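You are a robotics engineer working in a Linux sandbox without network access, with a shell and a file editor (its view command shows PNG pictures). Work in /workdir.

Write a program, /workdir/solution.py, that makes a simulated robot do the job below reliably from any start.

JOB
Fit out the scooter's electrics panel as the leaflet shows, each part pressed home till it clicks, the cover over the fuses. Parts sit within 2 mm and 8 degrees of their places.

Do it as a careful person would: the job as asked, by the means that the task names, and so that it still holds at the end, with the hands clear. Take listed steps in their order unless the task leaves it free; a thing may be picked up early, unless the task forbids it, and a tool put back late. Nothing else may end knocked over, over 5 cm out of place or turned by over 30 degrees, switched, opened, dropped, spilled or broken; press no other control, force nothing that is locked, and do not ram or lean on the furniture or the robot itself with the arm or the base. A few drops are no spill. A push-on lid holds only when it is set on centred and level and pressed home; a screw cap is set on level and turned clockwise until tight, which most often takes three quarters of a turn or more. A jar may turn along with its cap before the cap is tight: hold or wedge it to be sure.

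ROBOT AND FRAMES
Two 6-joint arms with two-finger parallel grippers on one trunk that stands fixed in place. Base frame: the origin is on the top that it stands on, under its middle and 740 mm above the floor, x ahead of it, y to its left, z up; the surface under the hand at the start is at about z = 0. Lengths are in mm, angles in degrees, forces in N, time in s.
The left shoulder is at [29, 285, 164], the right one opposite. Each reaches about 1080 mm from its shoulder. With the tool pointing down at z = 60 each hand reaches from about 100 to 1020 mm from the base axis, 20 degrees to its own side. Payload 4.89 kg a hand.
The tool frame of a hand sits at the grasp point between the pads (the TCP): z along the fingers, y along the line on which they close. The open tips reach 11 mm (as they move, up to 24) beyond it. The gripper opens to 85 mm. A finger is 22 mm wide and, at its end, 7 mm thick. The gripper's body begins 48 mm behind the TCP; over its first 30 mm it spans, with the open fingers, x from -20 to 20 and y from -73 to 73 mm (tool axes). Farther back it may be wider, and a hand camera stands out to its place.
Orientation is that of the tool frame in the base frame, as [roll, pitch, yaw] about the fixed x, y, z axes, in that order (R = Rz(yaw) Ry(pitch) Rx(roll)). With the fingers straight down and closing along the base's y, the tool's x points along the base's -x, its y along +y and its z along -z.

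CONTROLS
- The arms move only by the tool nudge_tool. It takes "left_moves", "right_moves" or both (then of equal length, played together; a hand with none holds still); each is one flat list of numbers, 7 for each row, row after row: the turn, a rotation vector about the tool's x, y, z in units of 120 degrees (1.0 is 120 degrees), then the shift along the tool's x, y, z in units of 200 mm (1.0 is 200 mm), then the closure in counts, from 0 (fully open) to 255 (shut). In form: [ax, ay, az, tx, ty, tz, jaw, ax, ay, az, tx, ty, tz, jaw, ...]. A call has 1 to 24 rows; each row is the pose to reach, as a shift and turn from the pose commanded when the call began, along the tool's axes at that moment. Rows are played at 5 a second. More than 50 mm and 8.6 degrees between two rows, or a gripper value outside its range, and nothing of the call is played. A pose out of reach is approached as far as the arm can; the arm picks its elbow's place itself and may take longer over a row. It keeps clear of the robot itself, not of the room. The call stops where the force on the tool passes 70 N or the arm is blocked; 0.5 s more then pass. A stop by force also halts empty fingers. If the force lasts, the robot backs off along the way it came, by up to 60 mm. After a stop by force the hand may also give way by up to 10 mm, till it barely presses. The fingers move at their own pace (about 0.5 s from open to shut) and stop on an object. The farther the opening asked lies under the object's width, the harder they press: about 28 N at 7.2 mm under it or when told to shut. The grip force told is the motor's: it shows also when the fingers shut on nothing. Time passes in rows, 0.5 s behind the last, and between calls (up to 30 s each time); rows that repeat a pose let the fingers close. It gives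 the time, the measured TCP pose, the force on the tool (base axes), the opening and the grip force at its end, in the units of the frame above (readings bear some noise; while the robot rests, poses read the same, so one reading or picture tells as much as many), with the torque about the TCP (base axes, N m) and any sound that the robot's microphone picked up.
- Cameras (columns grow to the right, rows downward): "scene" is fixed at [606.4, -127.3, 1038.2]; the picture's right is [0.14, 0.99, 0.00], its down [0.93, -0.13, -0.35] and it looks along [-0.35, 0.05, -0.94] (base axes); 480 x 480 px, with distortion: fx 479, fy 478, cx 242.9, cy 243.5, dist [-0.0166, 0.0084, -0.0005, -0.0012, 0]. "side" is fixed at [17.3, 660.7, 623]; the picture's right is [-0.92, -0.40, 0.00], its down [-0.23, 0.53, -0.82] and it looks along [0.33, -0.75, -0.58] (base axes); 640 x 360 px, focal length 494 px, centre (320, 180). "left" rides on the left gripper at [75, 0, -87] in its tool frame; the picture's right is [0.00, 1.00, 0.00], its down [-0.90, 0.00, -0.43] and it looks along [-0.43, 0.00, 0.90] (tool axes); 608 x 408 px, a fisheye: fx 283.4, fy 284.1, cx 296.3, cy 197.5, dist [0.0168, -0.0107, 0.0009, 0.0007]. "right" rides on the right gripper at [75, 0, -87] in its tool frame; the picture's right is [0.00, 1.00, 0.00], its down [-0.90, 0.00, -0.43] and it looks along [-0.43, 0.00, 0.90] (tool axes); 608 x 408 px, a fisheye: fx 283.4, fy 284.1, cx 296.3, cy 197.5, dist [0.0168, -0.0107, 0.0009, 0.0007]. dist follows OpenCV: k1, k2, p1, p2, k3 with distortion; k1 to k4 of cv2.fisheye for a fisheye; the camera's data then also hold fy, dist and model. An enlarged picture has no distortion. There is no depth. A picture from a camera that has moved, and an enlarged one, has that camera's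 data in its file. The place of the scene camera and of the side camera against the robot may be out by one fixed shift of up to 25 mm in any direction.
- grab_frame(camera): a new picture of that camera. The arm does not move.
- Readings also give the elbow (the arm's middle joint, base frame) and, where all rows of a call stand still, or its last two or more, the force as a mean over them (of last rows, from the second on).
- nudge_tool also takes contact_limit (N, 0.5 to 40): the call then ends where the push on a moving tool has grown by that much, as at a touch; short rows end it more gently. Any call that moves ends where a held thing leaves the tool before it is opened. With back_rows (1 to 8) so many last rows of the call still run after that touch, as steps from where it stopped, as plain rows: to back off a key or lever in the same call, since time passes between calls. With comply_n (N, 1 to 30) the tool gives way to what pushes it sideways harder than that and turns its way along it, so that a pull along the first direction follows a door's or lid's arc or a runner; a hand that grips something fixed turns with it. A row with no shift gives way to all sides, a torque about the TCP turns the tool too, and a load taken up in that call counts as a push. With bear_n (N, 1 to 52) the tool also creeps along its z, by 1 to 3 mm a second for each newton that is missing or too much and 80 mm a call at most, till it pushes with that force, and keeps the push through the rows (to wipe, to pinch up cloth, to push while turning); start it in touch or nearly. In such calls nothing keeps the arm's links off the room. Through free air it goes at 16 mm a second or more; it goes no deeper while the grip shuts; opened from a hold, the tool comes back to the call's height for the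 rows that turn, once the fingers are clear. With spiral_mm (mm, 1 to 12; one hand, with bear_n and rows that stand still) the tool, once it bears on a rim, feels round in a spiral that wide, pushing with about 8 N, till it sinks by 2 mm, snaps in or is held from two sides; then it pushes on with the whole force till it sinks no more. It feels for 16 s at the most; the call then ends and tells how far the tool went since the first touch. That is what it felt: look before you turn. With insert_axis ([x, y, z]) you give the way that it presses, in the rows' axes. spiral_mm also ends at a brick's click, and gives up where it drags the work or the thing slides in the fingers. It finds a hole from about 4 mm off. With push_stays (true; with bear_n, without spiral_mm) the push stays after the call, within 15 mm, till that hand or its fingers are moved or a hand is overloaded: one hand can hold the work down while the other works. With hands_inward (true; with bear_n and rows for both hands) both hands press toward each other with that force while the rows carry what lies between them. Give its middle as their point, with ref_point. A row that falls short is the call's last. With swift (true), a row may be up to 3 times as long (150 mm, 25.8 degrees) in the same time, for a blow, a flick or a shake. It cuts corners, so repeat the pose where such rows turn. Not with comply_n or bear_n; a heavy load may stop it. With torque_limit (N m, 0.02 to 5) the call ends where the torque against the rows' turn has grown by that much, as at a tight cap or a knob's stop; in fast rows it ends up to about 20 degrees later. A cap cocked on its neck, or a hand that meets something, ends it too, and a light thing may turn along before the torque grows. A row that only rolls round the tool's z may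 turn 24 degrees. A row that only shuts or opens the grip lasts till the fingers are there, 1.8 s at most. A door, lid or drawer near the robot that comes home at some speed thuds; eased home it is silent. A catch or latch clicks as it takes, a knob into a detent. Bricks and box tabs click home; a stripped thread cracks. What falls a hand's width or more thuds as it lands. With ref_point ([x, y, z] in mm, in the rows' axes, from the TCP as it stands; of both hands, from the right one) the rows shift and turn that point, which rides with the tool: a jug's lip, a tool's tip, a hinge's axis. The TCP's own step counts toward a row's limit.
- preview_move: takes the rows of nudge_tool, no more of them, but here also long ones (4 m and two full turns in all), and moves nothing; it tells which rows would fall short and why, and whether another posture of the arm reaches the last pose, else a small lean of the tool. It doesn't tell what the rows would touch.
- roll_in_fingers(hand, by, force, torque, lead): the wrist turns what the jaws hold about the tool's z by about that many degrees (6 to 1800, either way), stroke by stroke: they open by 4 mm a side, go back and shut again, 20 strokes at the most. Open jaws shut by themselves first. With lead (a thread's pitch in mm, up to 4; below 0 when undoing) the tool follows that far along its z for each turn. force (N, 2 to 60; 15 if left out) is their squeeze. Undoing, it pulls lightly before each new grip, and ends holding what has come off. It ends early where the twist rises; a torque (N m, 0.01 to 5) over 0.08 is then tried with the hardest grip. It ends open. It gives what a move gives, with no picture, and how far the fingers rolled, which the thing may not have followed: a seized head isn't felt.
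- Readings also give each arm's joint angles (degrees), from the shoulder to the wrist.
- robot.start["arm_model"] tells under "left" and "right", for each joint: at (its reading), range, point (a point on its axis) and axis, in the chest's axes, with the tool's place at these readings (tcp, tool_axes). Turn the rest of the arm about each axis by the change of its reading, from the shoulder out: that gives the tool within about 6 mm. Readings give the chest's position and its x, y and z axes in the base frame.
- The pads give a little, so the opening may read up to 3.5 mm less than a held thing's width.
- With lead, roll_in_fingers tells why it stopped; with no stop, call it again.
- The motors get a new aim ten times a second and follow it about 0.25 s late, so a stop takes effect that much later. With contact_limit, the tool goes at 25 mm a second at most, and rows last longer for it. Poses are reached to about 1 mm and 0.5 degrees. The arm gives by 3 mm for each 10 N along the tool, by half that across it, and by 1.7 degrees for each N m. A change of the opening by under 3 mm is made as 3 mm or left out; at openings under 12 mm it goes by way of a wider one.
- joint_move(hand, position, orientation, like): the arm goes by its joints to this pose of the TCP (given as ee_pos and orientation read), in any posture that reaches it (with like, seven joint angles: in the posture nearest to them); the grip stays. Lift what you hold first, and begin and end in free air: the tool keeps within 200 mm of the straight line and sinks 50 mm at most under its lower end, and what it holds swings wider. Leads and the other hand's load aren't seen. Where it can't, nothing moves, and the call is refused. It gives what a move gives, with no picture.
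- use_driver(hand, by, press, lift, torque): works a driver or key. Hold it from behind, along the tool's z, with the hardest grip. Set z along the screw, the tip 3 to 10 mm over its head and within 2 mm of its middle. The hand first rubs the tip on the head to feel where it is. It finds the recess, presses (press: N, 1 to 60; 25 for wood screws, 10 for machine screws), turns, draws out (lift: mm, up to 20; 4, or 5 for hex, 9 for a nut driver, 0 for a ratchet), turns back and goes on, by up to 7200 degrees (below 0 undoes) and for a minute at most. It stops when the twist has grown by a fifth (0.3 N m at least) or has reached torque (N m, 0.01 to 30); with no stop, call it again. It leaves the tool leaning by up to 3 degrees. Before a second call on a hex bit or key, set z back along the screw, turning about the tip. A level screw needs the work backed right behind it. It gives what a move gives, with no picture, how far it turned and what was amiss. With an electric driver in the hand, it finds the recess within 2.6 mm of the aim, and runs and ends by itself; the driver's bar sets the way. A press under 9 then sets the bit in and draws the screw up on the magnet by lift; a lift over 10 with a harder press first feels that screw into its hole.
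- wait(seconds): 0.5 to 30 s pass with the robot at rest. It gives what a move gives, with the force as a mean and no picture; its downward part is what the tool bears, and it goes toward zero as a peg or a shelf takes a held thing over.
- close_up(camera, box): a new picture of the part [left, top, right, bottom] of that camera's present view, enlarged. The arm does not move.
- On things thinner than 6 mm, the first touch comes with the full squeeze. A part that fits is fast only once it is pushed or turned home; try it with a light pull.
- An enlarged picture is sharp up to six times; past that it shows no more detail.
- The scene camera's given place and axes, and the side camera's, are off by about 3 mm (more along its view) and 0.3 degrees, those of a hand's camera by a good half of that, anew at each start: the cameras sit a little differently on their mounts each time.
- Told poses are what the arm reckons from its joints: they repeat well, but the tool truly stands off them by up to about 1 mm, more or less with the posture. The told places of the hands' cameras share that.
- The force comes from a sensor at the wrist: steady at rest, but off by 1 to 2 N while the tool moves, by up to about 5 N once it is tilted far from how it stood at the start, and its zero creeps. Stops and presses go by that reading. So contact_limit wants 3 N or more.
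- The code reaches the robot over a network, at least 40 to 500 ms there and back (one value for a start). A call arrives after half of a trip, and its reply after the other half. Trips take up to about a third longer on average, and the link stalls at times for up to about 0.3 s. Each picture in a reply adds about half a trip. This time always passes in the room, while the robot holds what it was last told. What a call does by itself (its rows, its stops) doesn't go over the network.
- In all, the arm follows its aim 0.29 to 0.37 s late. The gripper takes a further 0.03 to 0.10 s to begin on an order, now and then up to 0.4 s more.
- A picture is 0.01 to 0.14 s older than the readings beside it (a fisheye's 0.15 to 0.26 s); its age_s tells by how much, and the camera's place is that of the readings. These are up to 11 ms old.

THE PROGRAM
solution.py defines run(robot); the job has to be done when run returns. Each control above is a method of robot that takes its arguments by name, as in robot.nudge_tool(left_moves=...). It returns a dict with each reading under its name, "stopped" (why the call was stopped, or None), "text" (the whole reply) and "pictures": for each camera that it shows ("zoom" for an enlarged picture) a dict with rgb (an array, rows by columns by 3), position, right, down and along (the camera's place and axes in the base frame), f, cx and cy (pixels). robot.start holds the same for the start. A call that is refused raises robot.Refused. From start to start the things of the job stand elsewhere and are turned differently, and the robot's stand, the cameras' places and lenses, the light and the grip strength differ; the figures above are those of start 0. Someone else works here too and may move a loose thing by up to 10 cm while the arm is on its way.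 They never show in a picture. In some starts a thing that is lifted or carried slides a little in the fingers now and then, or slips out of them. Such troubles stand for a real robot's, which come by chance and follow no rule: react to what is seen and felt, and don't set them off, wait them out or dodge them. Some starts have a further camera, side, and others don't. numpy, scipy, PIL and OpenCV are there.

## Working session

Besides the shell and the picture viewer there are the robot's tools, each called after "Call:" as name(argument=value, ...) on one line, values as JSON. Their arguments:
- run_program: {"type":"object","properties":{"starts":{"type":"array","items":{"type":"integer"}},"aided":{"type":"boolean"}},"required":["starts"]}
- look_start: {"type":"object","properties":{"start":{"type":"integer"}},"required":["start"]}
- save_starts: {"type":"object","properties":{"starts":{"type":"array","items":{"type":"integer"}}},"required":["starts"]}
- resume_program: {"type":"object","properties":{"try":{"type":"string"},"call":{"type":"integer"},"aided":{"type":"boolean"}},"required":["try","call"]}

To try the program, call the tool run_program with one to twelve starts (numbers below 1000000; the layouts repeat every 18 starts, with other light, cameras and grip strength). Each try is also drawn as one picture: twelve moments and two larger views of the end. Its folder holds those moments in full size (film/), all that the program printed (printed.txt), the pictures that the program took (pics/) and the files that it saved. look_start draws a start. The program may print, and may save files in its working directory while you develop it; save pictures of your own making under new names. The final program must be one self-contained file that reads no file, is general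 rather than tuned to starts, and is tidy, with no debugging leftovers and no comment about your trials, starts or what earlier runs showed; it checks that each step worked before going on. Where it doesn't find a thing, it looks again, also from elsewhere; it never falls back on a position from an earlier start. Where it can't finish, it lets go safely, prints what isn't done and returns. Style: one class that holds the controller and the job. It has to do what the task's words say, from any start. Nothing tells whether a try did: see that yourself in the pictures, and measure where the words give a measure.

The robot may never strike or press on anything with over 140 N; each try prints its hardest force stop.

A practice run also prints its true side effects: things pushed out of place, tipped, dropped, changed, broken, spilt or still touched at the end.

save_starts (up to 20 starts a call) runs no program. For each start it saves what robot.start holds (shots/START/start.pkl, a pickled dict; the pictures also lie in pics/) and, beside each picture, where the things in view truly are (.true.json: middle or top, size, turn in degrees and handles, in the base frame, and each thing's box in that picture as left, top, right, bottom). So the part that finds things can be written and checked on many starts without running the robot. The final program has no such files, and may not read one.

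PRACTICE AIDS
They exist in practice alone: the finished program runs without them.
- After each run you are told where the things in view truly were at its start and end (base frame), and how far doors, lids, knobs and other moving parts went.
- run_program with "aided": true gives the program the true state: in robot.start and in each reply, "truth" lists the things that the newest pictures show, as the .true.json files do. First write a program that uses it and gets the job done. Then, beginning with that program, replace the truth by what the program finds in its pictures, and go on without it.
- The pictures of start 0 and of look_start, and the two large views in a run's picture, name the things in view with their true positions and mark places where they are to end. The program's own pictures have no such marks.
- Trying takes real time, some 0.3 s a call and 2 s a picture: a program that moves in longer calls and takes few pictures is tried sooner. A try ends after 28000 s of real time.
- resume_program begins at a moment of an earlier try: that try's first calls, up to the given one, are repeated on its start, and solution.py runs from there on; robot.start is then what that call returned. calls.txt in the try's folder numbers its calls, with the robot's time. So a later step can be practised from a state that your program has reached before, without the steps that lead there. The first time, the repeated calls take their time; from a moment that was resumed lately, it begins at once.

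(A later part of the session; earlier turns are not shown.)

Call:
run_program(starts=[400,401,402,403,404,405,406,407,408,409,410,411])

```text
start 400: the program ran to its end; ended at 860 s after 479 calls; force stops 0; side effects: none; picture: runs/023_start400/film.png
truly, at the start (base frame, mm): starter relay middle [392.0, 267.0, 14.0], turned -158.0 degrees; lamp relay middle [140.0, 290.0, 14.0], turned 161.0 degrees; flasher relay middle [469.0, 215.0, 15.0], turned -80.0 degrees; ignition unit middle [338.0, -253.0, 15.0], turned -95.0 degrees; voltage regulator middle [177.0, -84.0, 16.0], turned 115.0 degrees; diode pack middle [168.0, 63.0, 8.0], turned -122.0 degrees; orange fuse middle [107.0, 124.0, 3.0], turned 43.0 degrees; red fuse middle [492.0, -247.0, 3.0], turned 22.0 degrees; blue fuse middle [499.0, -329.0, 3.0], turned 120.0 degrees; yellow fuse middle [465.0, -13.0, 3.0], turned -28.0 degrees; green fuse middle [96.0, -241.0, 3.0], turned 151.0 degrees; fuse cover middle [452.0, 369.0, 12.0], turned 125.0 degrees; leaflet middle [615.0, 139.0, 133.0], turned -91.0 degrees; fuse block middle [240.0, -240.0, 6.0], turned -90.0 degrees
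truly, at the end (base frame, mm): starter relay middle [355.0, 126.0, 43.0], turned 90.0 degrees; lamp relay middle [355.0, 70.0, 42.0], turned 179.0 degrees; flasher relay middle [355.0, 15.0, 44.0], turned 179.0 degrees; ignition unit middle [355.0, -55.0, 39.0], turned 90.0 degrees; voltage regulator middle [280.0, -62.0, 40.0], turned -90.0 degrees; diode pack middle [275.0, -5.0, 39.0], turned -90.0 degrees; orange fuse middle [275.0, 125.0, 34.0], turned 91.0 degrees; red fuse middle [275.0, 101.0, 34.0], turned 90.0 degrees; blue fuse middle [275.0, 77.0, 35.0], turned 90.0 degrees; yellow fuse middle [275.0, 53.0, 34.0], turned 88.0 degrees; fuse cover middle [275.0, 77.0, 36.0], turned 90.0 degrees
lamp relay: it is not where it was

start 401: the program ran to its end; ended at 1055 s after 563 calls; force stops 0; side effects: none; picture: runs/023_start401/film.png
truly, at the start (base frame, mm): starter relay middle [161.0, 1.0, 14.0], turned -16.0 degrees; lamp relay middle [114.0, 215.0, 14.0], turned -135.0 degrees; flasher relay middle [437.0, 479.0, 15.0], turned 142.0 degrees; ignition unit middle [339.0, -141.0, 15.0], turned 138.0 degrees; voltage regulator middle [353.0, -271.0, 16.0], turned -161.0 degrees; diode pack middle [333.0, 300.0, 8.0], turned -102.0 degrees; orange fuse middle [415.0, -289.0, 3.0], turned -127.0 degrees; red fuse middle [80.0, -66.0, 3.0], turned 125.0 degrees; blue fuse middle [435.0, -236.0, 3.0], turned 96.0 degrees; yellow fuse middle [177.0, -255.0, 3.0], turned -6.0 degrees; green fuse middle [153.0, 81.0, 3.0], turned 139.0 degrees; fuse cover middle [452.0, 107.0, 12.0], turned -62.0 degrees; leaflet middle [615.0, -28.0, 133.0], turned -92.0 degrees
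truly, at the end (base frame, mm): starter relay middle [355.0, 175.0, 42.0], turned -180.0 degrees; lamp relay middle [355.0, 120.0, 42.0], turned 0.0 degrees; flasher relay middle [355.0, 65.0, 44.0], turned -90.0 degrees; ignition unit middle [355.0, -5.0, 39.0], turned 90.0 degrees; voltage regulator middle [280.0, -12.0, 40.0], turned -90.0 degrees; diode pack middle [275.0, 45.0, 38.0], turned 91.0 degrees; red fuse middle [275.0, 151.0, 34.0], turned 90.0 degrees; blue fuse middle [275.0, 127.0, 34.0], turned 90.0 degrees; yellow fuse middle [275.0, 103.0, 35.0], turned 90.0 degrees; green fuse middle [275.0, 79.0, 34.0], turned 90.0 degrees; fuse cover middle [275.0, 127.0, 36.0], turned 90.0 degrees
red fuse: it has left the fingers
red fuse: it has left the fingers

start 402: the program ran to its end; ended at 948 s after 484 calls; force stops 0; side effects: none; picture: runs/023_start402/film.png
truly, at the start (base frame, mm): starter relay middle [190.0, 127.0, 14.0], turned 11.0 degrees; lamp relay middle [129.0, 304.0, 14.0], turned 116.0 degrees; flasher relay middle [325.0, 281.0, 15.0], turned 3.0 degrees; ignition unit middle [357.0, -274.0, 15.0], turned 67.0 degrees; voltage regulator middle [440.0, -41.0, 16.0], turned 161.0 degrees; diode pack middle [466.0, 64.0, 8.0], turned -92.0 degrees; orange fuse middle [330.0, -353.0, 3.0], turned 10.0 degrees; red fuse middle [173.0, 5.0, 3.0], turned 128.0 degrees; blue fuse middle [423.0, -139.0, 3.0], turned 19.0 degrees; yellow fuse middle [366.0, -189.0, 3.0], turned 12.0 degrees; green fuse middle [266.0, -370.0, 3.0], turned -36.0 degrees; fuse cover middle [459.0, 320.0, 12.0], turned -83.0 degrees; leaflet middle [613.0, 23.0, 133.0], turned -93.0 degrees; fuse block middle [240.0,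 -240.0, 6.0], turned -90.0 degrees
truly, at the end (base frame, mm): starter relay middle [355.0, 125.0, 43.0], turned -91.0 degrees; lamp relay middle [355.0, 70.0, 42.0], turned -90.0 degrees; flasher relay middle [354.0, 15.0, 45.0], turned -180.0 degrees; ignition unit middle [355.0, -55.0, 39.0], turned 90.0 degrees; voltage regulator middle [280.0, -62.0, 40.0], turned -90.0 degrees; diode pack middle [275.0, -5.0, 39.0], turned -90.0 degrees; orange fuse middle [275.0, 125.0, 34.0], turned 91.0 degrees; red fuse middle [275.0, 101.0, 34.0], turned 90.0 degrees; blue fuse middle [275.0, 77.0, 34.0], turned 90.0 degrees; yellow fuse middle [275.0, 53.0, 34.0], turned 90.0 degrees; green fuse middle [275.0, 29.0, 34.0], turned 91.0 degrees; fuse cover middle [275.0, 77.0, 36.0], turned -90.0 degrees
green fuse: it is not where it was

start 403: the program ran to its end; ended at 876 s after 497 calls; force stops 0; side effects: none; picture: runs/023_start403/film.png
truly, at the start (base frame, mm): starter relay middle [462.0, 247.0, 14.0], turned 18.0 degrees; lamp relay middle [453.0, 410.0, 14.0], turned -120.0 degrees; flasher relay middle [158.0, 42.0, 15.0], turned 62.0 degrees; ignition unit middle [376.0, -210.0, 15.0], turned -6.0 degrees; voltage regulator middle [493.0, -241.0, 16.0], turned 12.0 degrees; diode pack middle [225.0, 295.0, 8.0], turned -65.0 degrees; orange fuse middle [287.0, -206.0, 3.0], turned 5.0 degrees; red fuse middle [284.0, -259.0, 3.0], turned 93.0 degrees; blue fuse middle [208.0, -149.0, 5.0], turned 74.0 degrees; yellow fuse middle [441.0, -156.0, 3.0], turned 101.0 degrees; green fuse middle [342.0, -379.0, 3.0], turned -105.0 degrees; fuse cover middle [310.0, 231.0, 12.0], turned -169.0 degrees; leaflet middle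 [638.0, 53.0, 133.0], turned -94.0 degrees
truly, at the end (base frame, mm): starter relay middle [404.0, 125.0, 43.0], turned 180.0 degrees; lamp relay middle [405.0, 70.0, 42.0], turned -180.0 degrees; flasher relay middle [405.0, 15.0, 44.0], turned -91.0 degrees; ignition unit middle [405.0, -55.0, 39.0], turned 90.0 degrees; voltage regulator middle [330.0, -62.0, 40.0], turned 90.0 degrees; diode pack middle [325.0, -5.0, 38.0], turned 90.0 degrees; orange fuse middle [325.0, 125.0, 34.0], turned 90.0 degrees; red fuse middle [325.0, 101.0, 34.0], turned 90.0 degrees; blue fuse middle [325.0, 77.0, 34.0], turned 90.0 degrees; yellow fuse middle [325.0, 53.0, 35.0], turned 90.0 degrees; green fuse middle [325.0, 29.0, 34.0], turned 90.0 degrees; fuse cover middle [325.0, 77.0, 36.0], turned -90.0 degrees
flasher relay: it has left the fingers
blue fuse: it has left the fingers

start 404: the program ran to its end; ended at 1165 s after 505 calls; force stops 0; side effects: none; picture: runs/023_start404/film.png
truly, at the start (base frame, mm): starter relay middle [106.0, -3.0, 14.0], turned -74.0 degrees; lamp relay middle [199.0, 14.0, 14.0], turned 144.0 degrees; flasher relay middle [640.0, 171.0, 15.0], turned 79.0 degrees; ignition unit middle [345.0, -278.0, 15.0], turned -144.0 degrees; voltage regulator middle [434.0, -227.0, 16.0], turned -97.0 degrees; diode pack middle [480.0, 219.0, 8.0], turned -95.0 degrees; orange fuse middle [428.0, -296.0, 3.0], turned -134.0 degrees; red fuse middle [360.0, -357.0, 3.0], turned -169.0 degrees; blue fuse middle [170.0, -70.0, 3.0], turned 69.0 degrees; yellow fuse middle [443.0, -76.0, 3.0], turned -16.0 degrees; green fuse middle [141.0, -274.0, 3.0], turned -23.0 degrees; fuse cover middle [111.0,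 137.0, 12.0], turned 129.0 degrees; leaflet middle [602.0, -109.0, 133.0], turned -96.0 degrees; fuse block middle [240.0, -290.0, 6.0], turned -90.0 degrees
truly, at the end (base frame, mm): starter relay middle [355.0, 75.0, 42.0], turned 180.0 degrees; lamp relay middle [355.0, 20.0, 43.0], turned -90.0 degrees; flasher relay middle [355.0, -35.0, 44.0], turned -89.0 degrees; ignition unit middle [355.0, -105.0, 39.0], turned -90.0 degrees; voltage regulator middle [280.0, -112.0, 40.0], turned -90.0 degrees; diode pack middle [275.0, -55.0, 38.0], turned -89.0 degrees; orange fuse middle [275.0, 75.0, 34.0], turned 89.0 degrees; red fuse middle [275.0, 51.0, 34.0], turned 90.0 degrees; blue fuse middle [275.0, 27.0, 34.0], turned 91.0 degrees; yellow fuse middle [275.0, 3.0, 34.0], turned 90.0 degrees; green fuse middle [275.0, -21.0, 35.0], turned 89.0 degrees; fuse cover middle [275.0, 27.0, 36.0], turned -90.0 degrees
flasher relay: it is not where it was

start 405: the program ran to its end; ended at 1020 s after 519 calls; force stops 0; side effects: none; picture: runs/023_start405/film.png
truly, at the start (base frame, mm): starter relay middle [211.0, 58.0, 14.0], turned -96.0 degrees; lamp relay middle [259.0, 301.0, 14.0], turned 8.0 degrees; flasher relay middle [153.0, 354.0, 15.0], turned -89.0 degrees; ignition unit middle [309.0, -174.0, 15.0], turned 173.0 degrees; voltage regulator middle [186.0, 144.0, 16.0], turned 91.0 degrees; diode pack middle [134.0, 80.0, 8.0], turned 165.0 degrees; orange fuse middle [421.0, -308.0, 3.0], turned -26.0 degrees; red fuse middle [84.0, -196.0, 3.0], turned -166.0 degrees; blue fuse middle [252.0, -350.0, 3.0], turned -109.0 degrees; yellow fuse middle [176.0, -140.0, 3.0], turned -84.0 degrees; green fuse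 middle [291.0, -316.0, 3.0], turned 86.0 degrees; fuse cover middle [386.0, 358.0, 12.0], turned -18.0 degrees; leaflet middle [549.0, 65.0, 133.0], turned -85.0 degrees; fuse block middle [240.0, -190.0, 6.0], turned -90.0 degrees
truly, at the end (base frame, mm): starter relay middle [355.0, 175.0, 42.0], turned -90.0 degrees; lamp relay middle [355.0, 120.0, 42.0], turned -180.0 degrees; flasher relay middle [355.0, 65.0, 44.0], turned 1.0 degrees; ignition unit middle [355.0, -5.0, 39.0], turned 90.0 degrees; voltage regulator middle [280.0, -12.0, 40.0], turned 90.0 degrees; diode pack middle [275.0, 45.0, 38.0], turned 90.0 degrees; orange fuse middle [275.0, 175.0, 34.0], turned 90.0 degrees; red fuse middle [275.0, 151.0, 35.0], turned 90.0 degrees; yellow fuse middle [275.0, 103.0, 34.0], turned -90.0 degrees; green fuse middle [275.0, 79.0, 34.0], turned 90.0 degrees; fuse cover middle [275.0, 127.0, 36.0], turned 90.0 degrees
yellow fuse: it has left the fingers
orange fuse: it has left the fingers

start 406: the program ran to its end; ended at 988 s after 503 calls; force stops 0; side effects: none; picture: runs/023_start406/film.png
truly, at the start (base frame, mm): starter relay middle [496.0, 156.0, 14.0], turned -28.0 degrees; lamp relay middle [467.0, 273.0, 14.0], turned -51.0 degrees; flasher relay middle [183.0, -78.0, 15.0], turned 116.0 degrees; ignition unit middle [491.0, -95.0, 15.0], turned 119.0 degrees; voltage regulator middle [490.0, -203.0, 16.0], turned -20.0 degrees; diode pack middle [127.0, 245.0, 8.0], turned 155.0 degrees; orange fuse middle [137.0, -220.0, 3.0], turned -8.0 degrees; red fuse middle [237.0, -105.0, 3.0], turned -117.0 degrees; blue fuse middle [378.0, -227.0, 3.0], turned 19.0 degrees; yellow fuse middle [219.0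, -258.0, 3.0], turned -128.0 degrees; green fuse middle [232.0, 23.0, 3.0], turned -33.0 degrees; fuse cover middle [340.0, 317.0, 12.0], turned -112.0 degrees; leaflet middle [662.0, 38.0, 133.0], turned -89.0 degrees; fuse block middle [290.0, -240.0, 6.0], turned -90.0 degrees
truly, at the end (base frame, mm): starter relay middle [405.0, 125.0, 42.0], turned 180.0 degrees; lamp relay middle [405.0, 70.0, 42.0], turned 180.0 degrees; flasher relay middle [405.0, 15.0, 44.0], turned -180.0 degrees; ignition unit middle [405.0, -55.0, 39.0], turned -89.0 degrees; voltage regulator middle [330.0, -62.0, 40.0], turned -90.0 degrees; diode pack middle [325.0, -5.0, 38.0], turned 90.0 degrees; orange fuse middle [325.0, 125.0, 34.0], turned 91.0 degrees; red fuse middle [325.0, 101.0, 34.0], turned 91.0 degrees; blue fuse middle [325.0, 77.0, 35.0], turned 90.0 degrees; yellow fuse middle [325.0, 53.0, 34.0], turned 91.0 degrees; green fuse middle [325.0, 29.0, 34.0], turned 91.0 degrees; fuse cover middle [325.0, 77.0, 36.0], turned 90.0 degrees

start 407: the program ran to its end; ended at 1995 s after 839 calls; force stops 0; side effects: none; picture: runs/023_start407/film.png
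truly, at the start (base frame, mm): starter relay middle [309.0, 316.0, 14.0], turned 128.0 degrees; lamp relay middle [293.0, 423.0, 14.0], turned 3.0 degrees; flasher relay middle [160.0, 206.0, 15.0], turned -112.0 degrees; ignition unit middle [99.0, 37.0, 15.0], turned 51.0 degrees; voltage regulator middle [276.0, -399.0, 16.0], turned 13.0 degrees; diode pack middle [409.0, 114.0, 8.0], turned -157.0 degrees; orange fuse middle [268.0, -342.0, 3.0], turned 36.0 degrees; red fuse middle [164.0, 111.0, 3.0], turned 176.0 degrees; blue fuse middle [449.0, -187.0, 3.0], turned 127.0 degrees; yellow fuse middle [310.0, -132.0, 3.0], turned 34.0 degrees; green fuse middle [176.0, -118.0, 3.0], turned -8.0 degrees; fuse cover middle [446.0, 358.0, 12.0], turned 81.0 degrees; leaflet middle [604.0, 205.0, 133.0], turned -90.0 degrees
truly, at the end (base frame, mm): starter relay middle [355.0, 175.0, 42.0], turned -90.0 degrees; lamp relay middle [355.0, 120.0, 43.0], turned -90.0 degrees; flasher relay middle [355.0, 65.0, 45.0], turned 1.0 degrees; ignition unit middle [355.0, -5.0, 39.0], turned -90.0 degrees; voltage regulator middle [280.0, -12.0, 40.0], turned -90.0 degrees; diode pack middle [275.0, 45.0, 39.0], turned -89.0 degrees; orange fuse middle [275.0, 175.0, 35.0], turned -89.0 degrees; red fuse middle [275.0, 151.0, 34.0], turned 91.0 degrees; blue fuse middle [275.0, 127.0, 35.0], turned -89.0 degrees; yellow fuse middle [275.0, 103.0, 34.0], turned -89.0 degrees; green fuse middle [275.0, 79.0, 34.0], turned 90.0 degrees; fuse cover middle [275.0, 127.0, 36.0], turned -90.0 degrees
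yellow fuse: it has left the fingers
yellow fuse: the left arm did not get through
yellow fuse: it is not where it was
yellow fuse: the fingers did not shut on it
yellow fuse: it has left the fingers
blue fuse: it has left the fingers
red fuse: it has left the fingers
red fuse: it has left the fingers
red fuse: the fingers did not shut on it
orange fuse: it has left the fingers

start 408: the program ran to its end; ended at 857 s after 435 calls; force stops 0; side effects: none; picture: runs/023_start408/film.png
truly, at the start (base frame, mm): starter relay middle [185.0, 222.0, 14.0], turned 95.0 degrees; lamp relay middle [269.0, 214.0, 14.0], turned 162.0 degrees; flasher relay middle [233.0, -55.0, 15.0], turned -84.0 degrees; ignition unit middle [487.0, -97.0, 15.0], turned 7.0 degrees; voltage regulator middle [454.0, -176.0, 16.0], turned -60.0 degrees; diode pack middle [318.0, 316.0, 8.0], turned -34.0 degrees; orange fuse middle [341.0, -192.0, 3.0], turned -24.0 degrees; red fuse middle [215.0, 104.0, 3.0], turned -14.0 degrees; blue fuse middle [492.0, 72.0, 3.0], turned 21.0 degrees; yellow fuse middle [203.0, 41.0, 3.0], turned -21.0 degrees; green fuse middle [191.0, -326.0, 3.0], turned -159.0 degrees; fuse cover middle [589.0, 387.0, 12.0], turned 89.0 degrees; leaflet middle [641.0, 67.0, 133.0], turned -91.0 degrees; fuse block middle [290.0, -240.0, 6.0], turned -90.0 degrees
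truly, at the end (base frame, mm): starter relay middle [405.0, 125.0, 42.0], turned 90.0 degrees; lamp relay middle [405.0, 70.0, 42.0], turned 180.0 degrees; flasher relay middle [405.0, 15.0, 44.0], turned -178.0 degrees; ignition unit middle [405.0, -55.0, 39.0], turned -90.0 degrees; voltage regulator middle [330.0, -62.0, 40.0], turned 90.0 degrees; diode pack middle [325.0, -5.0, 38.0], turned 90.0 degrees; orange fuse middle [325.0, 125.0, 34.0], turned 90.0 degrees; red fuse middle [325.0, 101.0, 34.0], turned 89.0 degrees; blue fuse middle [325.0, 77.0, 34.0], turned 90.0 degrees; yellow fuse middle [325.0, 53.0, 34.0], turned 89.0 degrees; green fuse middle [325.0, 29.0, 34.0], turned 91.0 degrees; fuse cover middle [325.0, 77.0, 36.0], turned 90.0 degrees

start 409: the program ran to its end; ended at 1535 s after 796 calls; force stops 0; side effects: none; picture: runs/023_start409/film.png
truly, at the start (base frame, mm): starter relay middle [356.0, 271.0, 14.0], turned -139.0 degrees; lamp relay middle [218.0, 94.0, 14.0], turned 89.0 degrees; flasher relay middle [420.0, 68.0, 15.0], turned 127.0 degrees; ignition unit middle [497.0, -244.0, 15.0], turned 165.0 degrees; voltage regulator middle [346.0, -150.0, 16.0], turned 49.0 degrees; diode pack middle [275.0, 337.0, 8.0], turned 77.0 degrees; orange fuse middle [136.0, -23.0, 3.0], turned 1.0 degrees; red fuse middle [194.0, -55.0, 3.0], turned -177.0 degrees; blue fuse middle [164.0, -141.0, 3.0], turned -83.0 degrees; yellow fuse middle [180.0, -235.0, 3.0], turned 132.0 degrees; green fuse middle [431.0, -345.0, 3.0], turned -100.0 degrees; fuse cover middle [60.0, 119.0, 12.0], turned -14.0 degrees; leaflet middle [588.0, 55.0, 133.0], turned -91.0 degrees
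truly, at the end (base frame, mm): starter relay middle [355.0, 125.0, 42.0], turned 90.0 degrees; lamp relay middle [355.0, 70.0, 42.0], turned 180.0 degrees; flasher relay middle [355.0, 15.0, 44.0], turned -90.0 degrees; ignition unit middle [355.0, -55.0, 39.0], turned 90.0 degrees; voltage regulator middle [280.0, -62.0, 40.0], turned 90.0 degrees; diode pack middle [275.0, -5.0, 38.0], turned -90.0 degrees; orange fuse middle [275.0, 125.0, 34.0], turned 89.0 degrees; red fuse middle [275.0, 101.0, 34.0], turned 89.0 degrees; blue fuse middle [275.0, 77.0, 34.0], turned 91.0 degrees; yellow fuse middle [275.0, 53.0, 33.0], turned 90.0 degrees; fuse cover middle [275.0, 77.0, 36.0], turned -90.0 degrees
flasher relay: it does not click home

start 410: the program ran to its end; ended at 708 s after 419 calls; force stops 0; side effects: none; picture: runs/023_start410/film.png
truly, at the start (base frame, mm): starter relay middle [221.0, 32.0, 14.0], turned 132.0 degrees; lamp relay middle [458.0, 78.0, 14.0], turned 145.0 degrees; flasher relay middle [252.0, 95.0, 15.0], turned -107.0 degrees; ignition unit middle [183.0, -359.0, 15.0], turned 125.0 degrees; voltage regulator middle [383.0, -335.0, 16.0], turned -89.0 degrees; diode pack middle [166.0, 317.0, 8.0], turned 124.0 degrees; orange fuse middle [481.0, -194.0, 3.0], turned 9.0 degrees; red fuse middle [449.0, -334.0, 3.0], turned -130.0 degrees; blue fuse middle [498.0, -33.0, 3.0], turned -171.0 degrees; yellow fuse middle [493.0, -144.0, 3.0], turned 41.0 degrees; green fuse middle [380.0, -233.0, 3.0], turned 92.0 degrees; fuse cover middle [350.0, 309.0, 12.0], turned 99.0 degrees; leaflet middle [659.0, 47.0, 133.0], turned -85.0 degrees
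truly, at the end (base frame, mm): starter relay middle [405.0, 125.0, 43.0], turned 90.0 degrees; lamp relay middle [405.0, 70.0, 43.0], turned -90.0 degrees; flasher relay middle [405.0, 14.0, 45.0], turned -90.0 degrees; ignition unit middle [405.0, -55.0, 39.0], turned -90.0 degrees; voltage regulator middle [330.0, -62.0, 40.0], turned -90.0 degrees; diode pack middle [325.0, -5.0, 39.0], turned 89.0 degrees; orange fuse middle [325.0, 125.0, 34.0], turned 90.0 degrees; red fuse middle [325.0, 101.0, 34.0], turned 90.0 degrees; blue fuse middle [325.0, 77.0, 35.0], turned 89.0 degrees; yellow fuse middle [325.0, 53.0, 34.0], turned 90.0 degrees; green fuse middle [325.0, 29.0, 34.0], turned 89.0 degrees; fuse cover middle [325.0, 77.0, 36.0], turned 90.0 degrees
diode pack: it is not where it was

start 411: the program ran to its end; ended at 947 s after 536 calls; force stops 0; side effects: none; picture: runs/023_start411/film.png
truly, at the start (base frame, mm): starter relay middle [114.0, 268.0, 14.0], turned 32.0 degrees; lamp relay middle [216.0, 280.0, 14.0], turned 177.0 degrees; flasher relay middle [262.0, 45.0, 15.0], turned -30.0 degrees; ignition unit middle [425.0, -383.0, 15.0], turned 118.0 degrees; voltage regulator middle [349.0, -473.0, 16.0], turned -148.0 degrees; diode pack middle [511.0, 54.0, 8.0], turned -10.0 degrees; orange fuse middle [137.0, -237.0, 3.0], turned -2.0 degrees; red fuse middle [492.0, -179.0, 3.0], turned 146.0 degrees; blue fuse middle [247.0, -203.0, 3.0], turned -129.0 degrees; yellow fuse middle [448.0, -151.0, 3.0], turned 172.0 degrees; green fuse middle [479.0, -230.0, 3.0], turned -146.0 degrees; fuse cover middle [349.0, 171.0, 12.0], turned 145.0 degrees; leaflet middle [654.0, 37.0, 133.0], turned -88.0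 degrees; fuse block middle [290.0, -340.0, 6.0], turned -90.0 degrees
truly, at the end (base frame, mm): starter relay middle [405.0, 25.0, 43.0], turned -90.0 degrees; lamp relay middle [405.0, -30.0, 42.0], turned 0.0 degrees; flasher relay middle [405.0, -85.0, 45.0], turned 0.0 degrees; ignition unit middle [405.0, -155.0, 39.0], turned 90.0 degrees; voltage regulator middle [330.0, -162.0, 40.0], turned 90.0 degrees; diode pack middle [325.0, -105.0, 39.0], turned 89.0 degrees; orange fuse middle [325.0, 25.0, 34.0], turned 89.0 degrees; red fuse middle [325.0, 1.0, 34.0], turned 89.0 degrees; blue fuse middle [325.0, -23.0, 34.0], turned 89.0 degrees; yellow fuse middle [325.0, -47.0, 34.0], turned 89.0 degrees; green fuse middle [325.0, -71.0, 34.0], turned 89.0 degrees; fuse cover middle [325.0, -23.0, 36.0], turned 90.0 degrees
yellow fuse: the fingers did not shut on it
yellow fuse: it has left the fingers
```

```bash
cd /workdir && cat src/a_geometry.py src/b_camera.py
```

```text
"""Fits out the scooter's electrics panel. Lengths are in mm, angles in degrees, poses are 4x4 matrices."""
import contextlib
import functools
import itertools
from types import SimpleNamespace as Record

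import cv2
import numpy as np
from scipy.sparse.csgraph import dijkstra
from scipy.spatial.transform import Rotation

# ---------------------------------------------------------------- poses


def shift(x=0.0, y=0.0, z=0.0):
    pose = np.eye(4)
    pose[:3, 3] = x, y, z
    return pose


def turn(axis, degrees):
    i, j = {"x": (1, 2), "y": (2, 0), "z": (0, 1)}[axis]
    c, s = np.cos(np.radians(degrees)), np.sin(np.radians(degrees))
    pose = np.eye(4)
    pose[i, i], pose[i, j], pose[j, i], pose[j, j] = c, -s, s, c
    return pose


def pose_of(rotation, position=(0, 0, 0)):
    pose = np.eye(4)
    pose[:3, :3], pose[:3, 3] = np.asarray(rotation)[:3, :3], position
    return pose


def inverse(pose):
    return pose_of(pose[:3, :3].T, -pose[:3, :3].T @ pose[:3, 3])


def apply(pose, points):
    return np.asarray(points, float) @ pose[:3, :3].T + pose[:3, 3]


def rotation_vector(pose):
    return Rotation.from_matrix(pose[:3, :3]).as_rotvec(degrees=True)


def spin(vector):
    return pose_of(Rotation.from_rotvec(vector, degrees=True).as_matrix())


def about(point, motion):
    """The turn `motion`, made round `point`."""
    return shift(*point) @ motion @ shift(*-np.asarray(point, float))


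def apart(a, b):
    """Distance and angle between two poses."""
    cosine = (np.trace(a[:3, :3].T @ b[:3, :3]) - 1) / 2
    return np.linalg.norm(a[:3, 3] - b[:3, 3]), np.degrees(np.arccos(np.clip(cosine, -1, 1)))


def between(a, b, share):
    pose = a @ spin(rotation_vector(inverse(a) @ b) * share)
    pose[:3, 3] = a[:3, 3] + share * (b[:3, 3] - a[:3, 3])
    return pose


def unit(vectors):
    vectors = np.asarray(vectors, float)
    return vectors / (np.linalg.norm(vectors, axis=-1, keepdims=True) + 1e-12)


def bearing(vector):
    return np.degrees(np.arctan2(vector[1], vector[0]))


def wrapped(degrees, period=360.0):
    return (degrees + period / 2) % period - period / 2


# ---------------------------------------------------------------- the things

CORNERS = np.array(list(itertools.product((-1, 1), repeat=3)))


def box(size, bottom=0.0, x=0.0, y=0.0, radius=0.0, colour=None, round=False, hollow=False):
    """An upright box (or cylinder) with rounded edges, in the frame of the thing that it belongs to."""
    half = np.array(size, float) / 2
    return Record(centre=np.array([x, y, bottom + half[2]]), half=half, radius=radius, colour=colour, round=round,
                  hollow=hollow)


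def plugged(body, plug, seat, ways, fins=()):
    return Record(kind="unit", solids=[body, box((*plug, 8.5), radius=0.5, colour="black"), *fins], socket=plug,
                  seat=seat, ways=ways)


def fuse(colour, y):
    blades = [box((5.1, 0.8, 6.5), x=x) for x in (-4.6, 4.6)]
    return Record(kind="fuse", solids=[box((19.1, 5.2, 13), 6.5, radius=0.7, colour=colour), *blades],
                  socket=(19.1, 5.2), seat=(-35, y), ways=2)


FIN_PITCH = 8.28
# The parts in the leaflet's order. A part's frame lies under its middle and has the panel's axes once it is fitted;
# `seat` is its place on the panel and `ways` tells in how many turns it fits there.
PARTS = {
    "starter relay": plugged(box((28, 28, 28), 8.5, radius=1.7, colour="black"), (20, 20), (45, 95), 4),
    "lamp relay": plugged(box((28, 28, 28), 8.5, radius=1.7, colour="purple"), (20, 20), (45, 40), 4),
    "flasher relay": plugged(box((30, 30, 32), 8.5, radius=1.2, colour="metal", round=True), (18, 18), (45, -15), 4),
    "voltage regulator": plugged(box((46, 44, 12), 8.5, radius=1.0, colour="grey"), (28, 28), (-30, -92), 2,
                                 [box((46, 2.4, 11), 19.7, y=FIN_PITCH * (k - 2.5), radius=0.3) for k in range(6)]),
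    "ignition unit": plugged(box((40, 56, 22), 8.5, radius=1.9, colour="teal"), (24, 40), (45, -85), 2),
    "diode pack": plugged(box((16, 22, 20), 8.5, radius=1.6, colour="white"), (10, 16), (-35, -35), 2),
    "green fuse": fuse("green", -1),
    "yellow fuse": fuse("yellow", 23),
    "blue fuse": fuse("blue", 47),
    "red fuse": fuse("red", 71),
    "orange fuse": fuse("orange", 95),
    "fuse cover": Record(kind="cover", solids=[box((33, 115, 24), radius=0.5, colour="black"), box((28, 110, 0))],
                         socket=None, seat=(-35, 47), ways=2),
}
LETTERING = box((18, 54, 0), 24)
PANEL_TOP, SOCKET_DEPTH = 24.6, 8.0
SOCKETS = [box((part.socket[0] + 6.8, part.socket[1] + 6.8, SOCKET_DEPTH), PANEL_TOP, *part.seat, hollow=True)
           for part in PARTS.values() if part.socket]
LABELS = [box((9, 18, 0), PANEL_TOP + 0.2, -66, part.seat[1], colour=part.solids[0].colour)
          for part in PARTS.values() if part.kind == "fuse"]
RIMS = [box(np.where(axis, 3.4, 2 * socket.half), PANEL_TOP, *(socket.centre + side * axis * (socket.half - 1.7))[:2])
        for socket in SOCKETS for axis in np.eye(3)[:2] for side in (-1, 1)]
PINS = [box((4.1, 1.3, 0), PANEL_TOP + 0.3, *np.add(part.seat, np.multiply(part.socket, quarter)))
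        for part in PARTS.values() if part.kind == "unit" for quarter in itertools.product((-0.25, 0.25), repeat=2)]
PANEL = [box((153, 255, PANEL_TOP), x=2.5, radius=2.6), *SOCKETS, *LABELS, *PINS]
PANEL_FACE = box((153, 255, 0), PANEL_TOP, x=2.5)
PANEL_BULK = [box((153, 255, PANEL_TOP - 10), 10, x=2.5), box((120, 307, 10), x=1), box((80, 42, 24), x=37, y=148)]
BLOCK = [box((44, 160, 4.8), radius=0.5, colour="brown")] + [box((29.8, 15.6, 6.2), 4.8, y=32.1 * k) for k in range(-2, 3)]
SHEET, SHEET_FOOT = box((2, 420, 303)), box((3, 426, 45))
SHEET_LEAN = turn("y", 29.2)


def placed(pose, solids):
    """Obstacles (pose of the middle, half size, radius) for solids of a thing at `pose`."""
    return [(pose @ shift(*solid.centre), solid.half, 0.0) for solid in solids]


def hull_of(part):
    """A part's body with its fins, and its plug or blades."""
    body, (_, top) = part.solids[0], bounds(part.solids)
    bottom = body.centre[2] - body.half[2]
    return [box((*2 * body.half[:2], top[2] - bottom), bottom), *part.solids[1:3 if part.kind == "fuse" else 2]]


def leaflet_obstacles(pose):
    """The sheet above its foot, and its stand.

    `pose` lies in the middle of the sheet's lower edge, with x pointing away from its reader.
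    """
    return [(pose @ SHEET_LEAN @ shift(5, 0, 172), np.array([8.0, 220, 136]), 0.0),
            (pose @ shift(140, 0, 70), np.array([55.0, 220, 70]), 0.0)]


TABLE = [(shift(400, 0, -50), np.array([1000.0, 1000, 50]), 0.2)]
POST = [(shift(0, 0, 10), np.array([0.0, 0, 20]), 50.0), (shift(-15, 0, 87), np.array([90.0, 27, 11]), 0.0),
        (shift(0, 0, 90) @ turn("y", -13) @ shift(0, 0, 400), np.array([0.0, 0, 400]), 22.0)]


def bounds(solids, pose=np.eye(4)):
    """The least and the greatest coordinates of a thing."""
    centres = apply(pose, [solid.centre for solid in solids])
    half = np.array([solid.half for solid in solids]) @ np.abs(pose[:3, :3].T)
    return (centres - half).min(axis=0), (centres + half).max(axis=0)


def grown(obstacles, margin):
    return [(pose, half, radius + margin) for pose, half, radius in obstacles]


def widened(obstacles, margin):
    """Upright obstacles with a margin at their sides alone, since a part may have to be taken off their tops."""
    return [(pose, half + [margin, margin, 0], radius + 0.2) for pose, half, radius in obstacles]


def stacked(obstacles):
    poses, half, radius = (np.array(column) for column in zip(*obstacles))
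    return Record(poses=poses, half=half, radius=radius)


def ball_gaps(balls, stack):
    """The distance of each of the stacked obstacles from each of the balls (rows of x, y, z, radius)."""
    over = np.abs((balls[:, :3] - stack.poses[:, None, :3, 3]) @ stack.poses[:, :3, :3]) - stack.half[:, None]
    gaps = np.linalg.norm(np.maximum(over, 0), axis=2) + np.minimum(over.max(axis=2), 0)
    return gaps - balls[:, 3] - stack.radius[:, None]


def box_gaps(pose, solids, stack):
    """The gap from each of the stacked obstacles to the nearest solid of a thing.

    It is taken along the best separating axis, or from the solids' corners where the obstacle is round.
    """
    local = inverse(pose) @ stack.poses
    theirs = local[:, :3, :3].transpose(0, 2, 1)
    ours = np.broadcast_to(np.eye(3), theirs.shape)
    axes = unit(np.hstack([ours, theirs, np.cross(ours[:, :, None], theirs[:, None]).reshape(-1, 9, 3) + 1e-6]))
    centres, half = np.array([solid.centre for solid in solids]), np.array([solid.half for solid in solids])
    gaps = (np.abs(axes @ (local[:, :3, 3:] - centres.T)) - np.abs(axes) @ half.T
            - np.abs(axes @ local[:, :3, :3]) @ stack.half[:, :, None]).max(axis=1).min(axis=1) - stack.radius
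    blunt = stack.radius > 25
    if blunt.any():
        corners = apply(pose, (centres[:, None] + half[:, None] * CORNERS).reshape(-1, 3))
        round_ones = Record(poses=stack.poses[blunt], half=stack.half[blunt], radius=stack.radius[blunt])
        gaps[blunt] = ball_gaps(np.pad(corners, ((0, 0), (0, 1))), round_ones).min(axis=1)
    return gaps


def lattice(solid, spacing):
    """Points on the surface of a solid's box."""
    axes = [np.linspace(-half, half, int(np.ceil(2 * half / spacing)) + 1) for half in solid.half]
    points = np.array(list(itertools.product(*axes)))
    return points[(np.abs(points) > solid.half - 1e-6).any(axis=1)] + solid.centre


# ---------------------------------------------------------------- the arms

SIDE = {"left": 1, "right": -1}
DOWN = pose_of(np.diag([-1.0, 1.0, -1.0]))
CAMERA = np.array([75.0, 0.0, -87.0])
UPPER_ARM, FOREARM, WRIST_ASIDE, WRIST_AHEAD, HAND = 425.0, 392.0, 134.0, 100.0, 242.0
PAD_WIDTH, PAD_THICKNESS, PAD_LENGTH, OPEN = 22.0, 6.6, 37.5, 85.0


def tip_reach(opening):
    """How far the finger tips lie beyond the TCP."""
    return np.sqrt(57.5 ** 2 - (opening / 2 - 5.65) ** 2) - 33.0


def finger_solids(opening):
    """Boxes round the pads, their holders and the links, in the tool frame."""
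    tip, solids = tip_reach(opening), []
    for side in (-1, 1):
        inner = side * opening / 2
        solids += [box((PAD_WIDTH, PAD_THICKNESS, PAD_LENGTH), tip - PAD_LENGTH, y=inner + side * PAD_THICKNESS / 2),
                   box((15, 7, 36), tip - 42.5, y=inner + side * 10),
                   box((30, 34, 22), tip - 61, y=inner + side * 17)]
    return solids


def hand_blinds(tool, opening):
    """What a hand hides from its own camera."""
    return placed(tool, finger_solids(opening) + [box((40, 146, 45), -93)])


@functools.cache
def finger_sweep(width, slack):
    """The room that the fingers take from a hold on `width` till they are `slack` wider."""
    return finger_solids(width) + finger_solids(width + slack)


def hand_balls(tool, opening):
    """Balls that cover the hand behind its fingers, with its camera."""
    reach = 46 + opening / 8
    balls = [(0, y, z, 20) for y in np.linspace(-reach, reach, 7) for z in (-62, -80)]
    balls += [(0, 0, z, 39) for z in np.arange(-112, -245, -22)] + [(0, 0, -HAND - 25, 45)]
    balls += [(81, y, -99, 20) for y in (-5, 5)] + [(52, 0, -116, 12)]
    balls = np.array(balls + [(-44, y, z, 16) for y in (-6, 6) for z in (-87, -108)], float)
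    return np.column_stack([apply(tool, balls[:, :3]), balls[:, 3]])


def arm_frames(arm, joints):
    """The frames of shoulder, elbow, wrist and tool for six joint angles."""
    side = arm.side
    shoulder = shift(*arm.shoulder) @ turn("z", -side * joints[0]) @ turn("y", joints[1])
    elbow = shoulder @ shift(z=UPPER_ARM) @ turn("y", joints[2])
    wrist = elbow @ shift(z=FOREARM) @ turn("y", -joints[3])
    tool = (wrist @ shift(WRIST_AHEAD, -side * WRIST_ASIDE) @ turn("x", side * (joints[4] - 90))
            @ turn("z", side * joints[5]) @ DOWN @ shift(z=HAND))
    return shoulder, elbow, wrist, tool


def arm_joints(arm, tool, spare=5.0):
    """The elbow-up joint angles that reach a tool pose, or None."""
    centre = apply(tool, [0, 0, -HAND]) - arm.shoulder
    radius = np.hypot(*centre[:2])
    if radius < WRIST_ASIDE + 40:
        return None
    heading = bearing(centre) + arm.side * np.degrees(np.arcsin(WRIST_ASIDE / radius))
    rest = turn("z", -heading) @ tool @ DOWN
    pitch = np.degrees(np.arctan2(rest[0, 2], rest[2, 2]))
    roll = -np.degrees(np.arcsin(np.clip(rest[1, 2], -1, 1)))
    twist = np.degrees(np.arctan2(rest[1, 0], rest[1, 1]))
    ahead = np.sqrt(radius ** 2 - WRIST_ASIDE ** 2) - WRIST_AHEAD * np.cos(np.radians(pitch))
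    up = centre[2] + WRIST_AHEAD * np.sin(np.radians(pitch))
    cosine = (ahead ** 2 + up ** 2 - UPPER_ARM ** 2 - FOREARM ** 2) / (2 * UPPER_ARM * FOREARM)
    if abs(cosine) > 0.93:
        return None
    bend = np.arccos(cosine)
    lean = np.degrees(np.arctan2(ahead, up) - np.arctan2(FOREARM * np.sin(bend), UPPER_ARM + FOREARM * cosine))
    joints = np.array([-arm.side * heading, lean, np.degrees(bend), lean + np.degrees(bend) - pitch,
                       90 + arm.side * roll, arm.side * twist])
    if (joints < arm.limits[:, 0] + spare).any() or (joints > arm.limits[:, 1] - spare).any():
        return None
    return joints


def arm_balls(arm, joints):
    """Balls that cover the forearm and the wrist."""
    _, elbow, wrist, _ = arm_frames(arm, joints)
    aside = -arm.side
    forearm = apply(elbow, [(0, aside * 7, z) for z in np.linspace(0, FOREARM, 9)])
    housings = apply(wrist, [(0, aside * y, 0) for y in (-20, 30, 80, 134)]
                     + [(x, aside * WRIST_ASIDE, 0) for x in (-25, 50, 100)])
    return np.column_stack([np.vstack([forearm, housings]), [62] + [45] * 15])


def trunk_obstacles(arm, joints):
    """The base, shoulder and upper arm."""
    shoulder = arm_frames(arm, joints)[0]
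    return [(shift(*arm.shoulder) @ shift(z=-85), np.array([0.0, 0, 80]), 72.0),
            (shoulder @ shift(y=-arm.side * 75), np.array([0.0, 85, 0]), 62.0),
            (shoulder @ shift(0, -arm.side * 138, UPPER_ARM / 2), np.array([0.0, 0, UPPER_ARM / 2]), 56.0)]


def limb_obstacles(arm, joints):
    """The forearm, wrist and hand."""
    _, elbow, wrist, tool = arm_frames(arm, joints)
    return [(elbow @ shift(z=FOREARM / 2), np.array([0.0, 0, FOREARM / 2]), 60.0),
            (wrist @ shift(40, -arm.side * 60), np.array([60.0, 75, 0]), 50.0),
            (tool @ shift(20, 0, -130), np.array([50.0, 40, 120]), 35.0)]


def arm_of(start, hand):
    model = start["arm_model"][hand]
    return Record(side=SIDE[hand], shoulder=np.add(model["point"][0], start["chest position"]),
                  limits=np.delete(np.array(model["range"], float), 2, axis=0))


# ---------------------------------------------------------------- pictures

MOUNT = pose_of(np.array([[0, 1, 0], [-0.90257, 0, -0.43054], [-0.43054, 0, 0.90257]]).T, CAMERA)


def view_of(picture):
    """A picture with its camera's pose (x right, y down, z ahead) and lens."""
    axes = np.array([picture["right"], picture["down"], picture["along"]], float).T
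    return Record(rgb=picture["rgb"], pose=pose_of(Rotation.from_matrix(axes).as_matrix(), picture["position"]),
                  focal=np.array([picture["f"], picture.get("fy", picture["f"])]),
                  centre=np.array([picture["cx"], picture["cy"]]),
                  fisheye=picture["dist"] if picture.get("model") == "fisheye" else None, blinds=[])


def project(view, points):
    """Where points show in a view, in pixel indices."""
    local = (np.asarray(points, float) - view.pose[:3, 3]) @ view.pose[:3, :3]
    if view.fisheye is None:
        plane = local[..., :2] / np.maximum(local[..., 2:], 1e-6)
    else:
        aside = np.linalg.norm(local[..., :2], axis=-1, keepdims=True) + 1e-9
        angle = np.arctan2(aside, local[..., 2:])
        bent = angle * (1 + sum(k * np.minimum(angle, 1.3) ** (2 * i + 2) for i, k in enumerate(view.fisheye)))
        plane = local[..., :2] / aside * bent
    return plane * view.focal + view.centre - 0.5


def sample(image, pixels):
    """Interpolated values of an image at an array of pixel positions."""
    flat = np.asarray(pixels, np.float32).reshape(-1, 2)
    padded = np.zeros((-(-len(flat) // 512) * 512 or 512, 2), np.float32)
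    padded[:len(flat)] = flat
    values = cv2.remap(image, padded.reshape(-1, 512, 2), None, cv2.INTER_LINEAR, borderMode=cv2.BORDER_REPLICATE)
    return values.reshape(len(padded), -1)[:len(flat)].reshape(np.shape(pixels)[:-1] + image.shape[2:])


def in_picture(view, pixels, border=3):
    height, width = view.rgb.shape[:2]
    return ((pixels >= border) & (pixels < [width - border, height - border])).all(axis=-1)
```

```bash
cd /workdir && cat st.py && python st.py runs/023_* 2>&1 | cut -c1-200 | head -80; for r in runs/023_*; do echo $r $(grep -c "snap" $r/log.txt) $(grep -c "pop" $r/log.txt) $(grep -c thud $r/log.txt); done
```

```text
import sys,re,glob
for d in sys.argv[1:]:
    out=[];tilt=None;n=0
    for l in open(d+'/log.txt'):
        m=re.search(r'hold .* tilt (\d+) camera (\w)',l)
        if m: tilt=m.group(1)+m.group(2)
        m=re.search(r'PRESSED (\w\w\w).* (True|False)',l)
        if m:
            n+=1
            if m.group(2)=='True': out.append('%s%s%s'%(m.group(1),tilt,'' if n==1 else ':%d'%n)); n=0
        if '!!' in l:
            t='!'+l.split(': ')[-1].strip()[:22]+'!'+('(%d tries)'%n if n else ''); n=0
            if not out or out[-1]!=t: out.append(t)
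    print(d.split('/')[-1],' '.join(out))
023_start400 sta61l !it is not where it was! lam45l fla45l vol0l ign1t dio30l gre30l yel30l blu30l red30l ora30l fus0t
023_start401 sta46l lam46l fla46l vol1l ign1t dio31l gre30l yel30l blu30l !it has left the finger! red30l ora45l fus0t
023_start402 sta46l lam45l fla46t vol0l ign0l dio61l !it is not where it was! gre30l yel30l blu30l red30l ora30l fus0l
023_start403 sta61t lam59t !it has left the finger! fla46l vol0l ign0t dio31l gre30l yel30l !it has left the finger! blu30l red30l ora30l fus0t
023_start404 sta46l lam61t !it is not where it was! fla44l vol0l ign0l dio59t gre30l yel30l blu30l red30l ora30l fus0t
023_start405 sta45l lam46l fla28l vol0t ign0l dio31l gre30l !it has left the finger! yel30l blu30l red30l !it has left the finger! ora30l fus0t
023_start406 sta45l:7 lam60t fla59t vol0t ign1t dio30l gre30l yel30l blu30l red30l ora30l fus0t
023_start407 sta46l lam45l fla31l vol15t ign14t dio30l gre30l !it has left the finger! !the left arm did not g! !it is not where it was! !the fingers did not sh! !it has left the finger! yel30l !it ha
023_start408 sta45t lam45l fla45l vol0t ign0l dio30l gre30l yel30l blu30l red30l ora45t fus0t
023_start409 sta46l lam45l !it does not click home!(17 tries) fla45l vol14l ign1l dio60l gre30l yel30l:3 blu30l:9 red30l ora30l fus1t
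023_start410 sta59t lam45l fla31l vol0t ign30l !it is not where it was! dio60l gre30l yel30l blu30l red30l ora45t fus0l
023_start411 sta29l lam46l fla45l vol0l ign1t dio61l gre30l !the fingers did not sh! !it has left the finger! yel30l blu30l red30l ora30l fus0l
runs/023_start400 12 0 0
runs/023_start401 12 0 0
runs/023_start402 12 0 0
runs/023_start403 12 0 0
runs/023_start404 12 0 0
runs/023_start405 12 0 0
runs/023_start406 12 0 0
runs/023_start407 12 0 1
runs/023_start408 12 0 0
runs/023_start409 13 1 0
runs/023_start410 12 0 0
runs/023_start411 12 0 0
```

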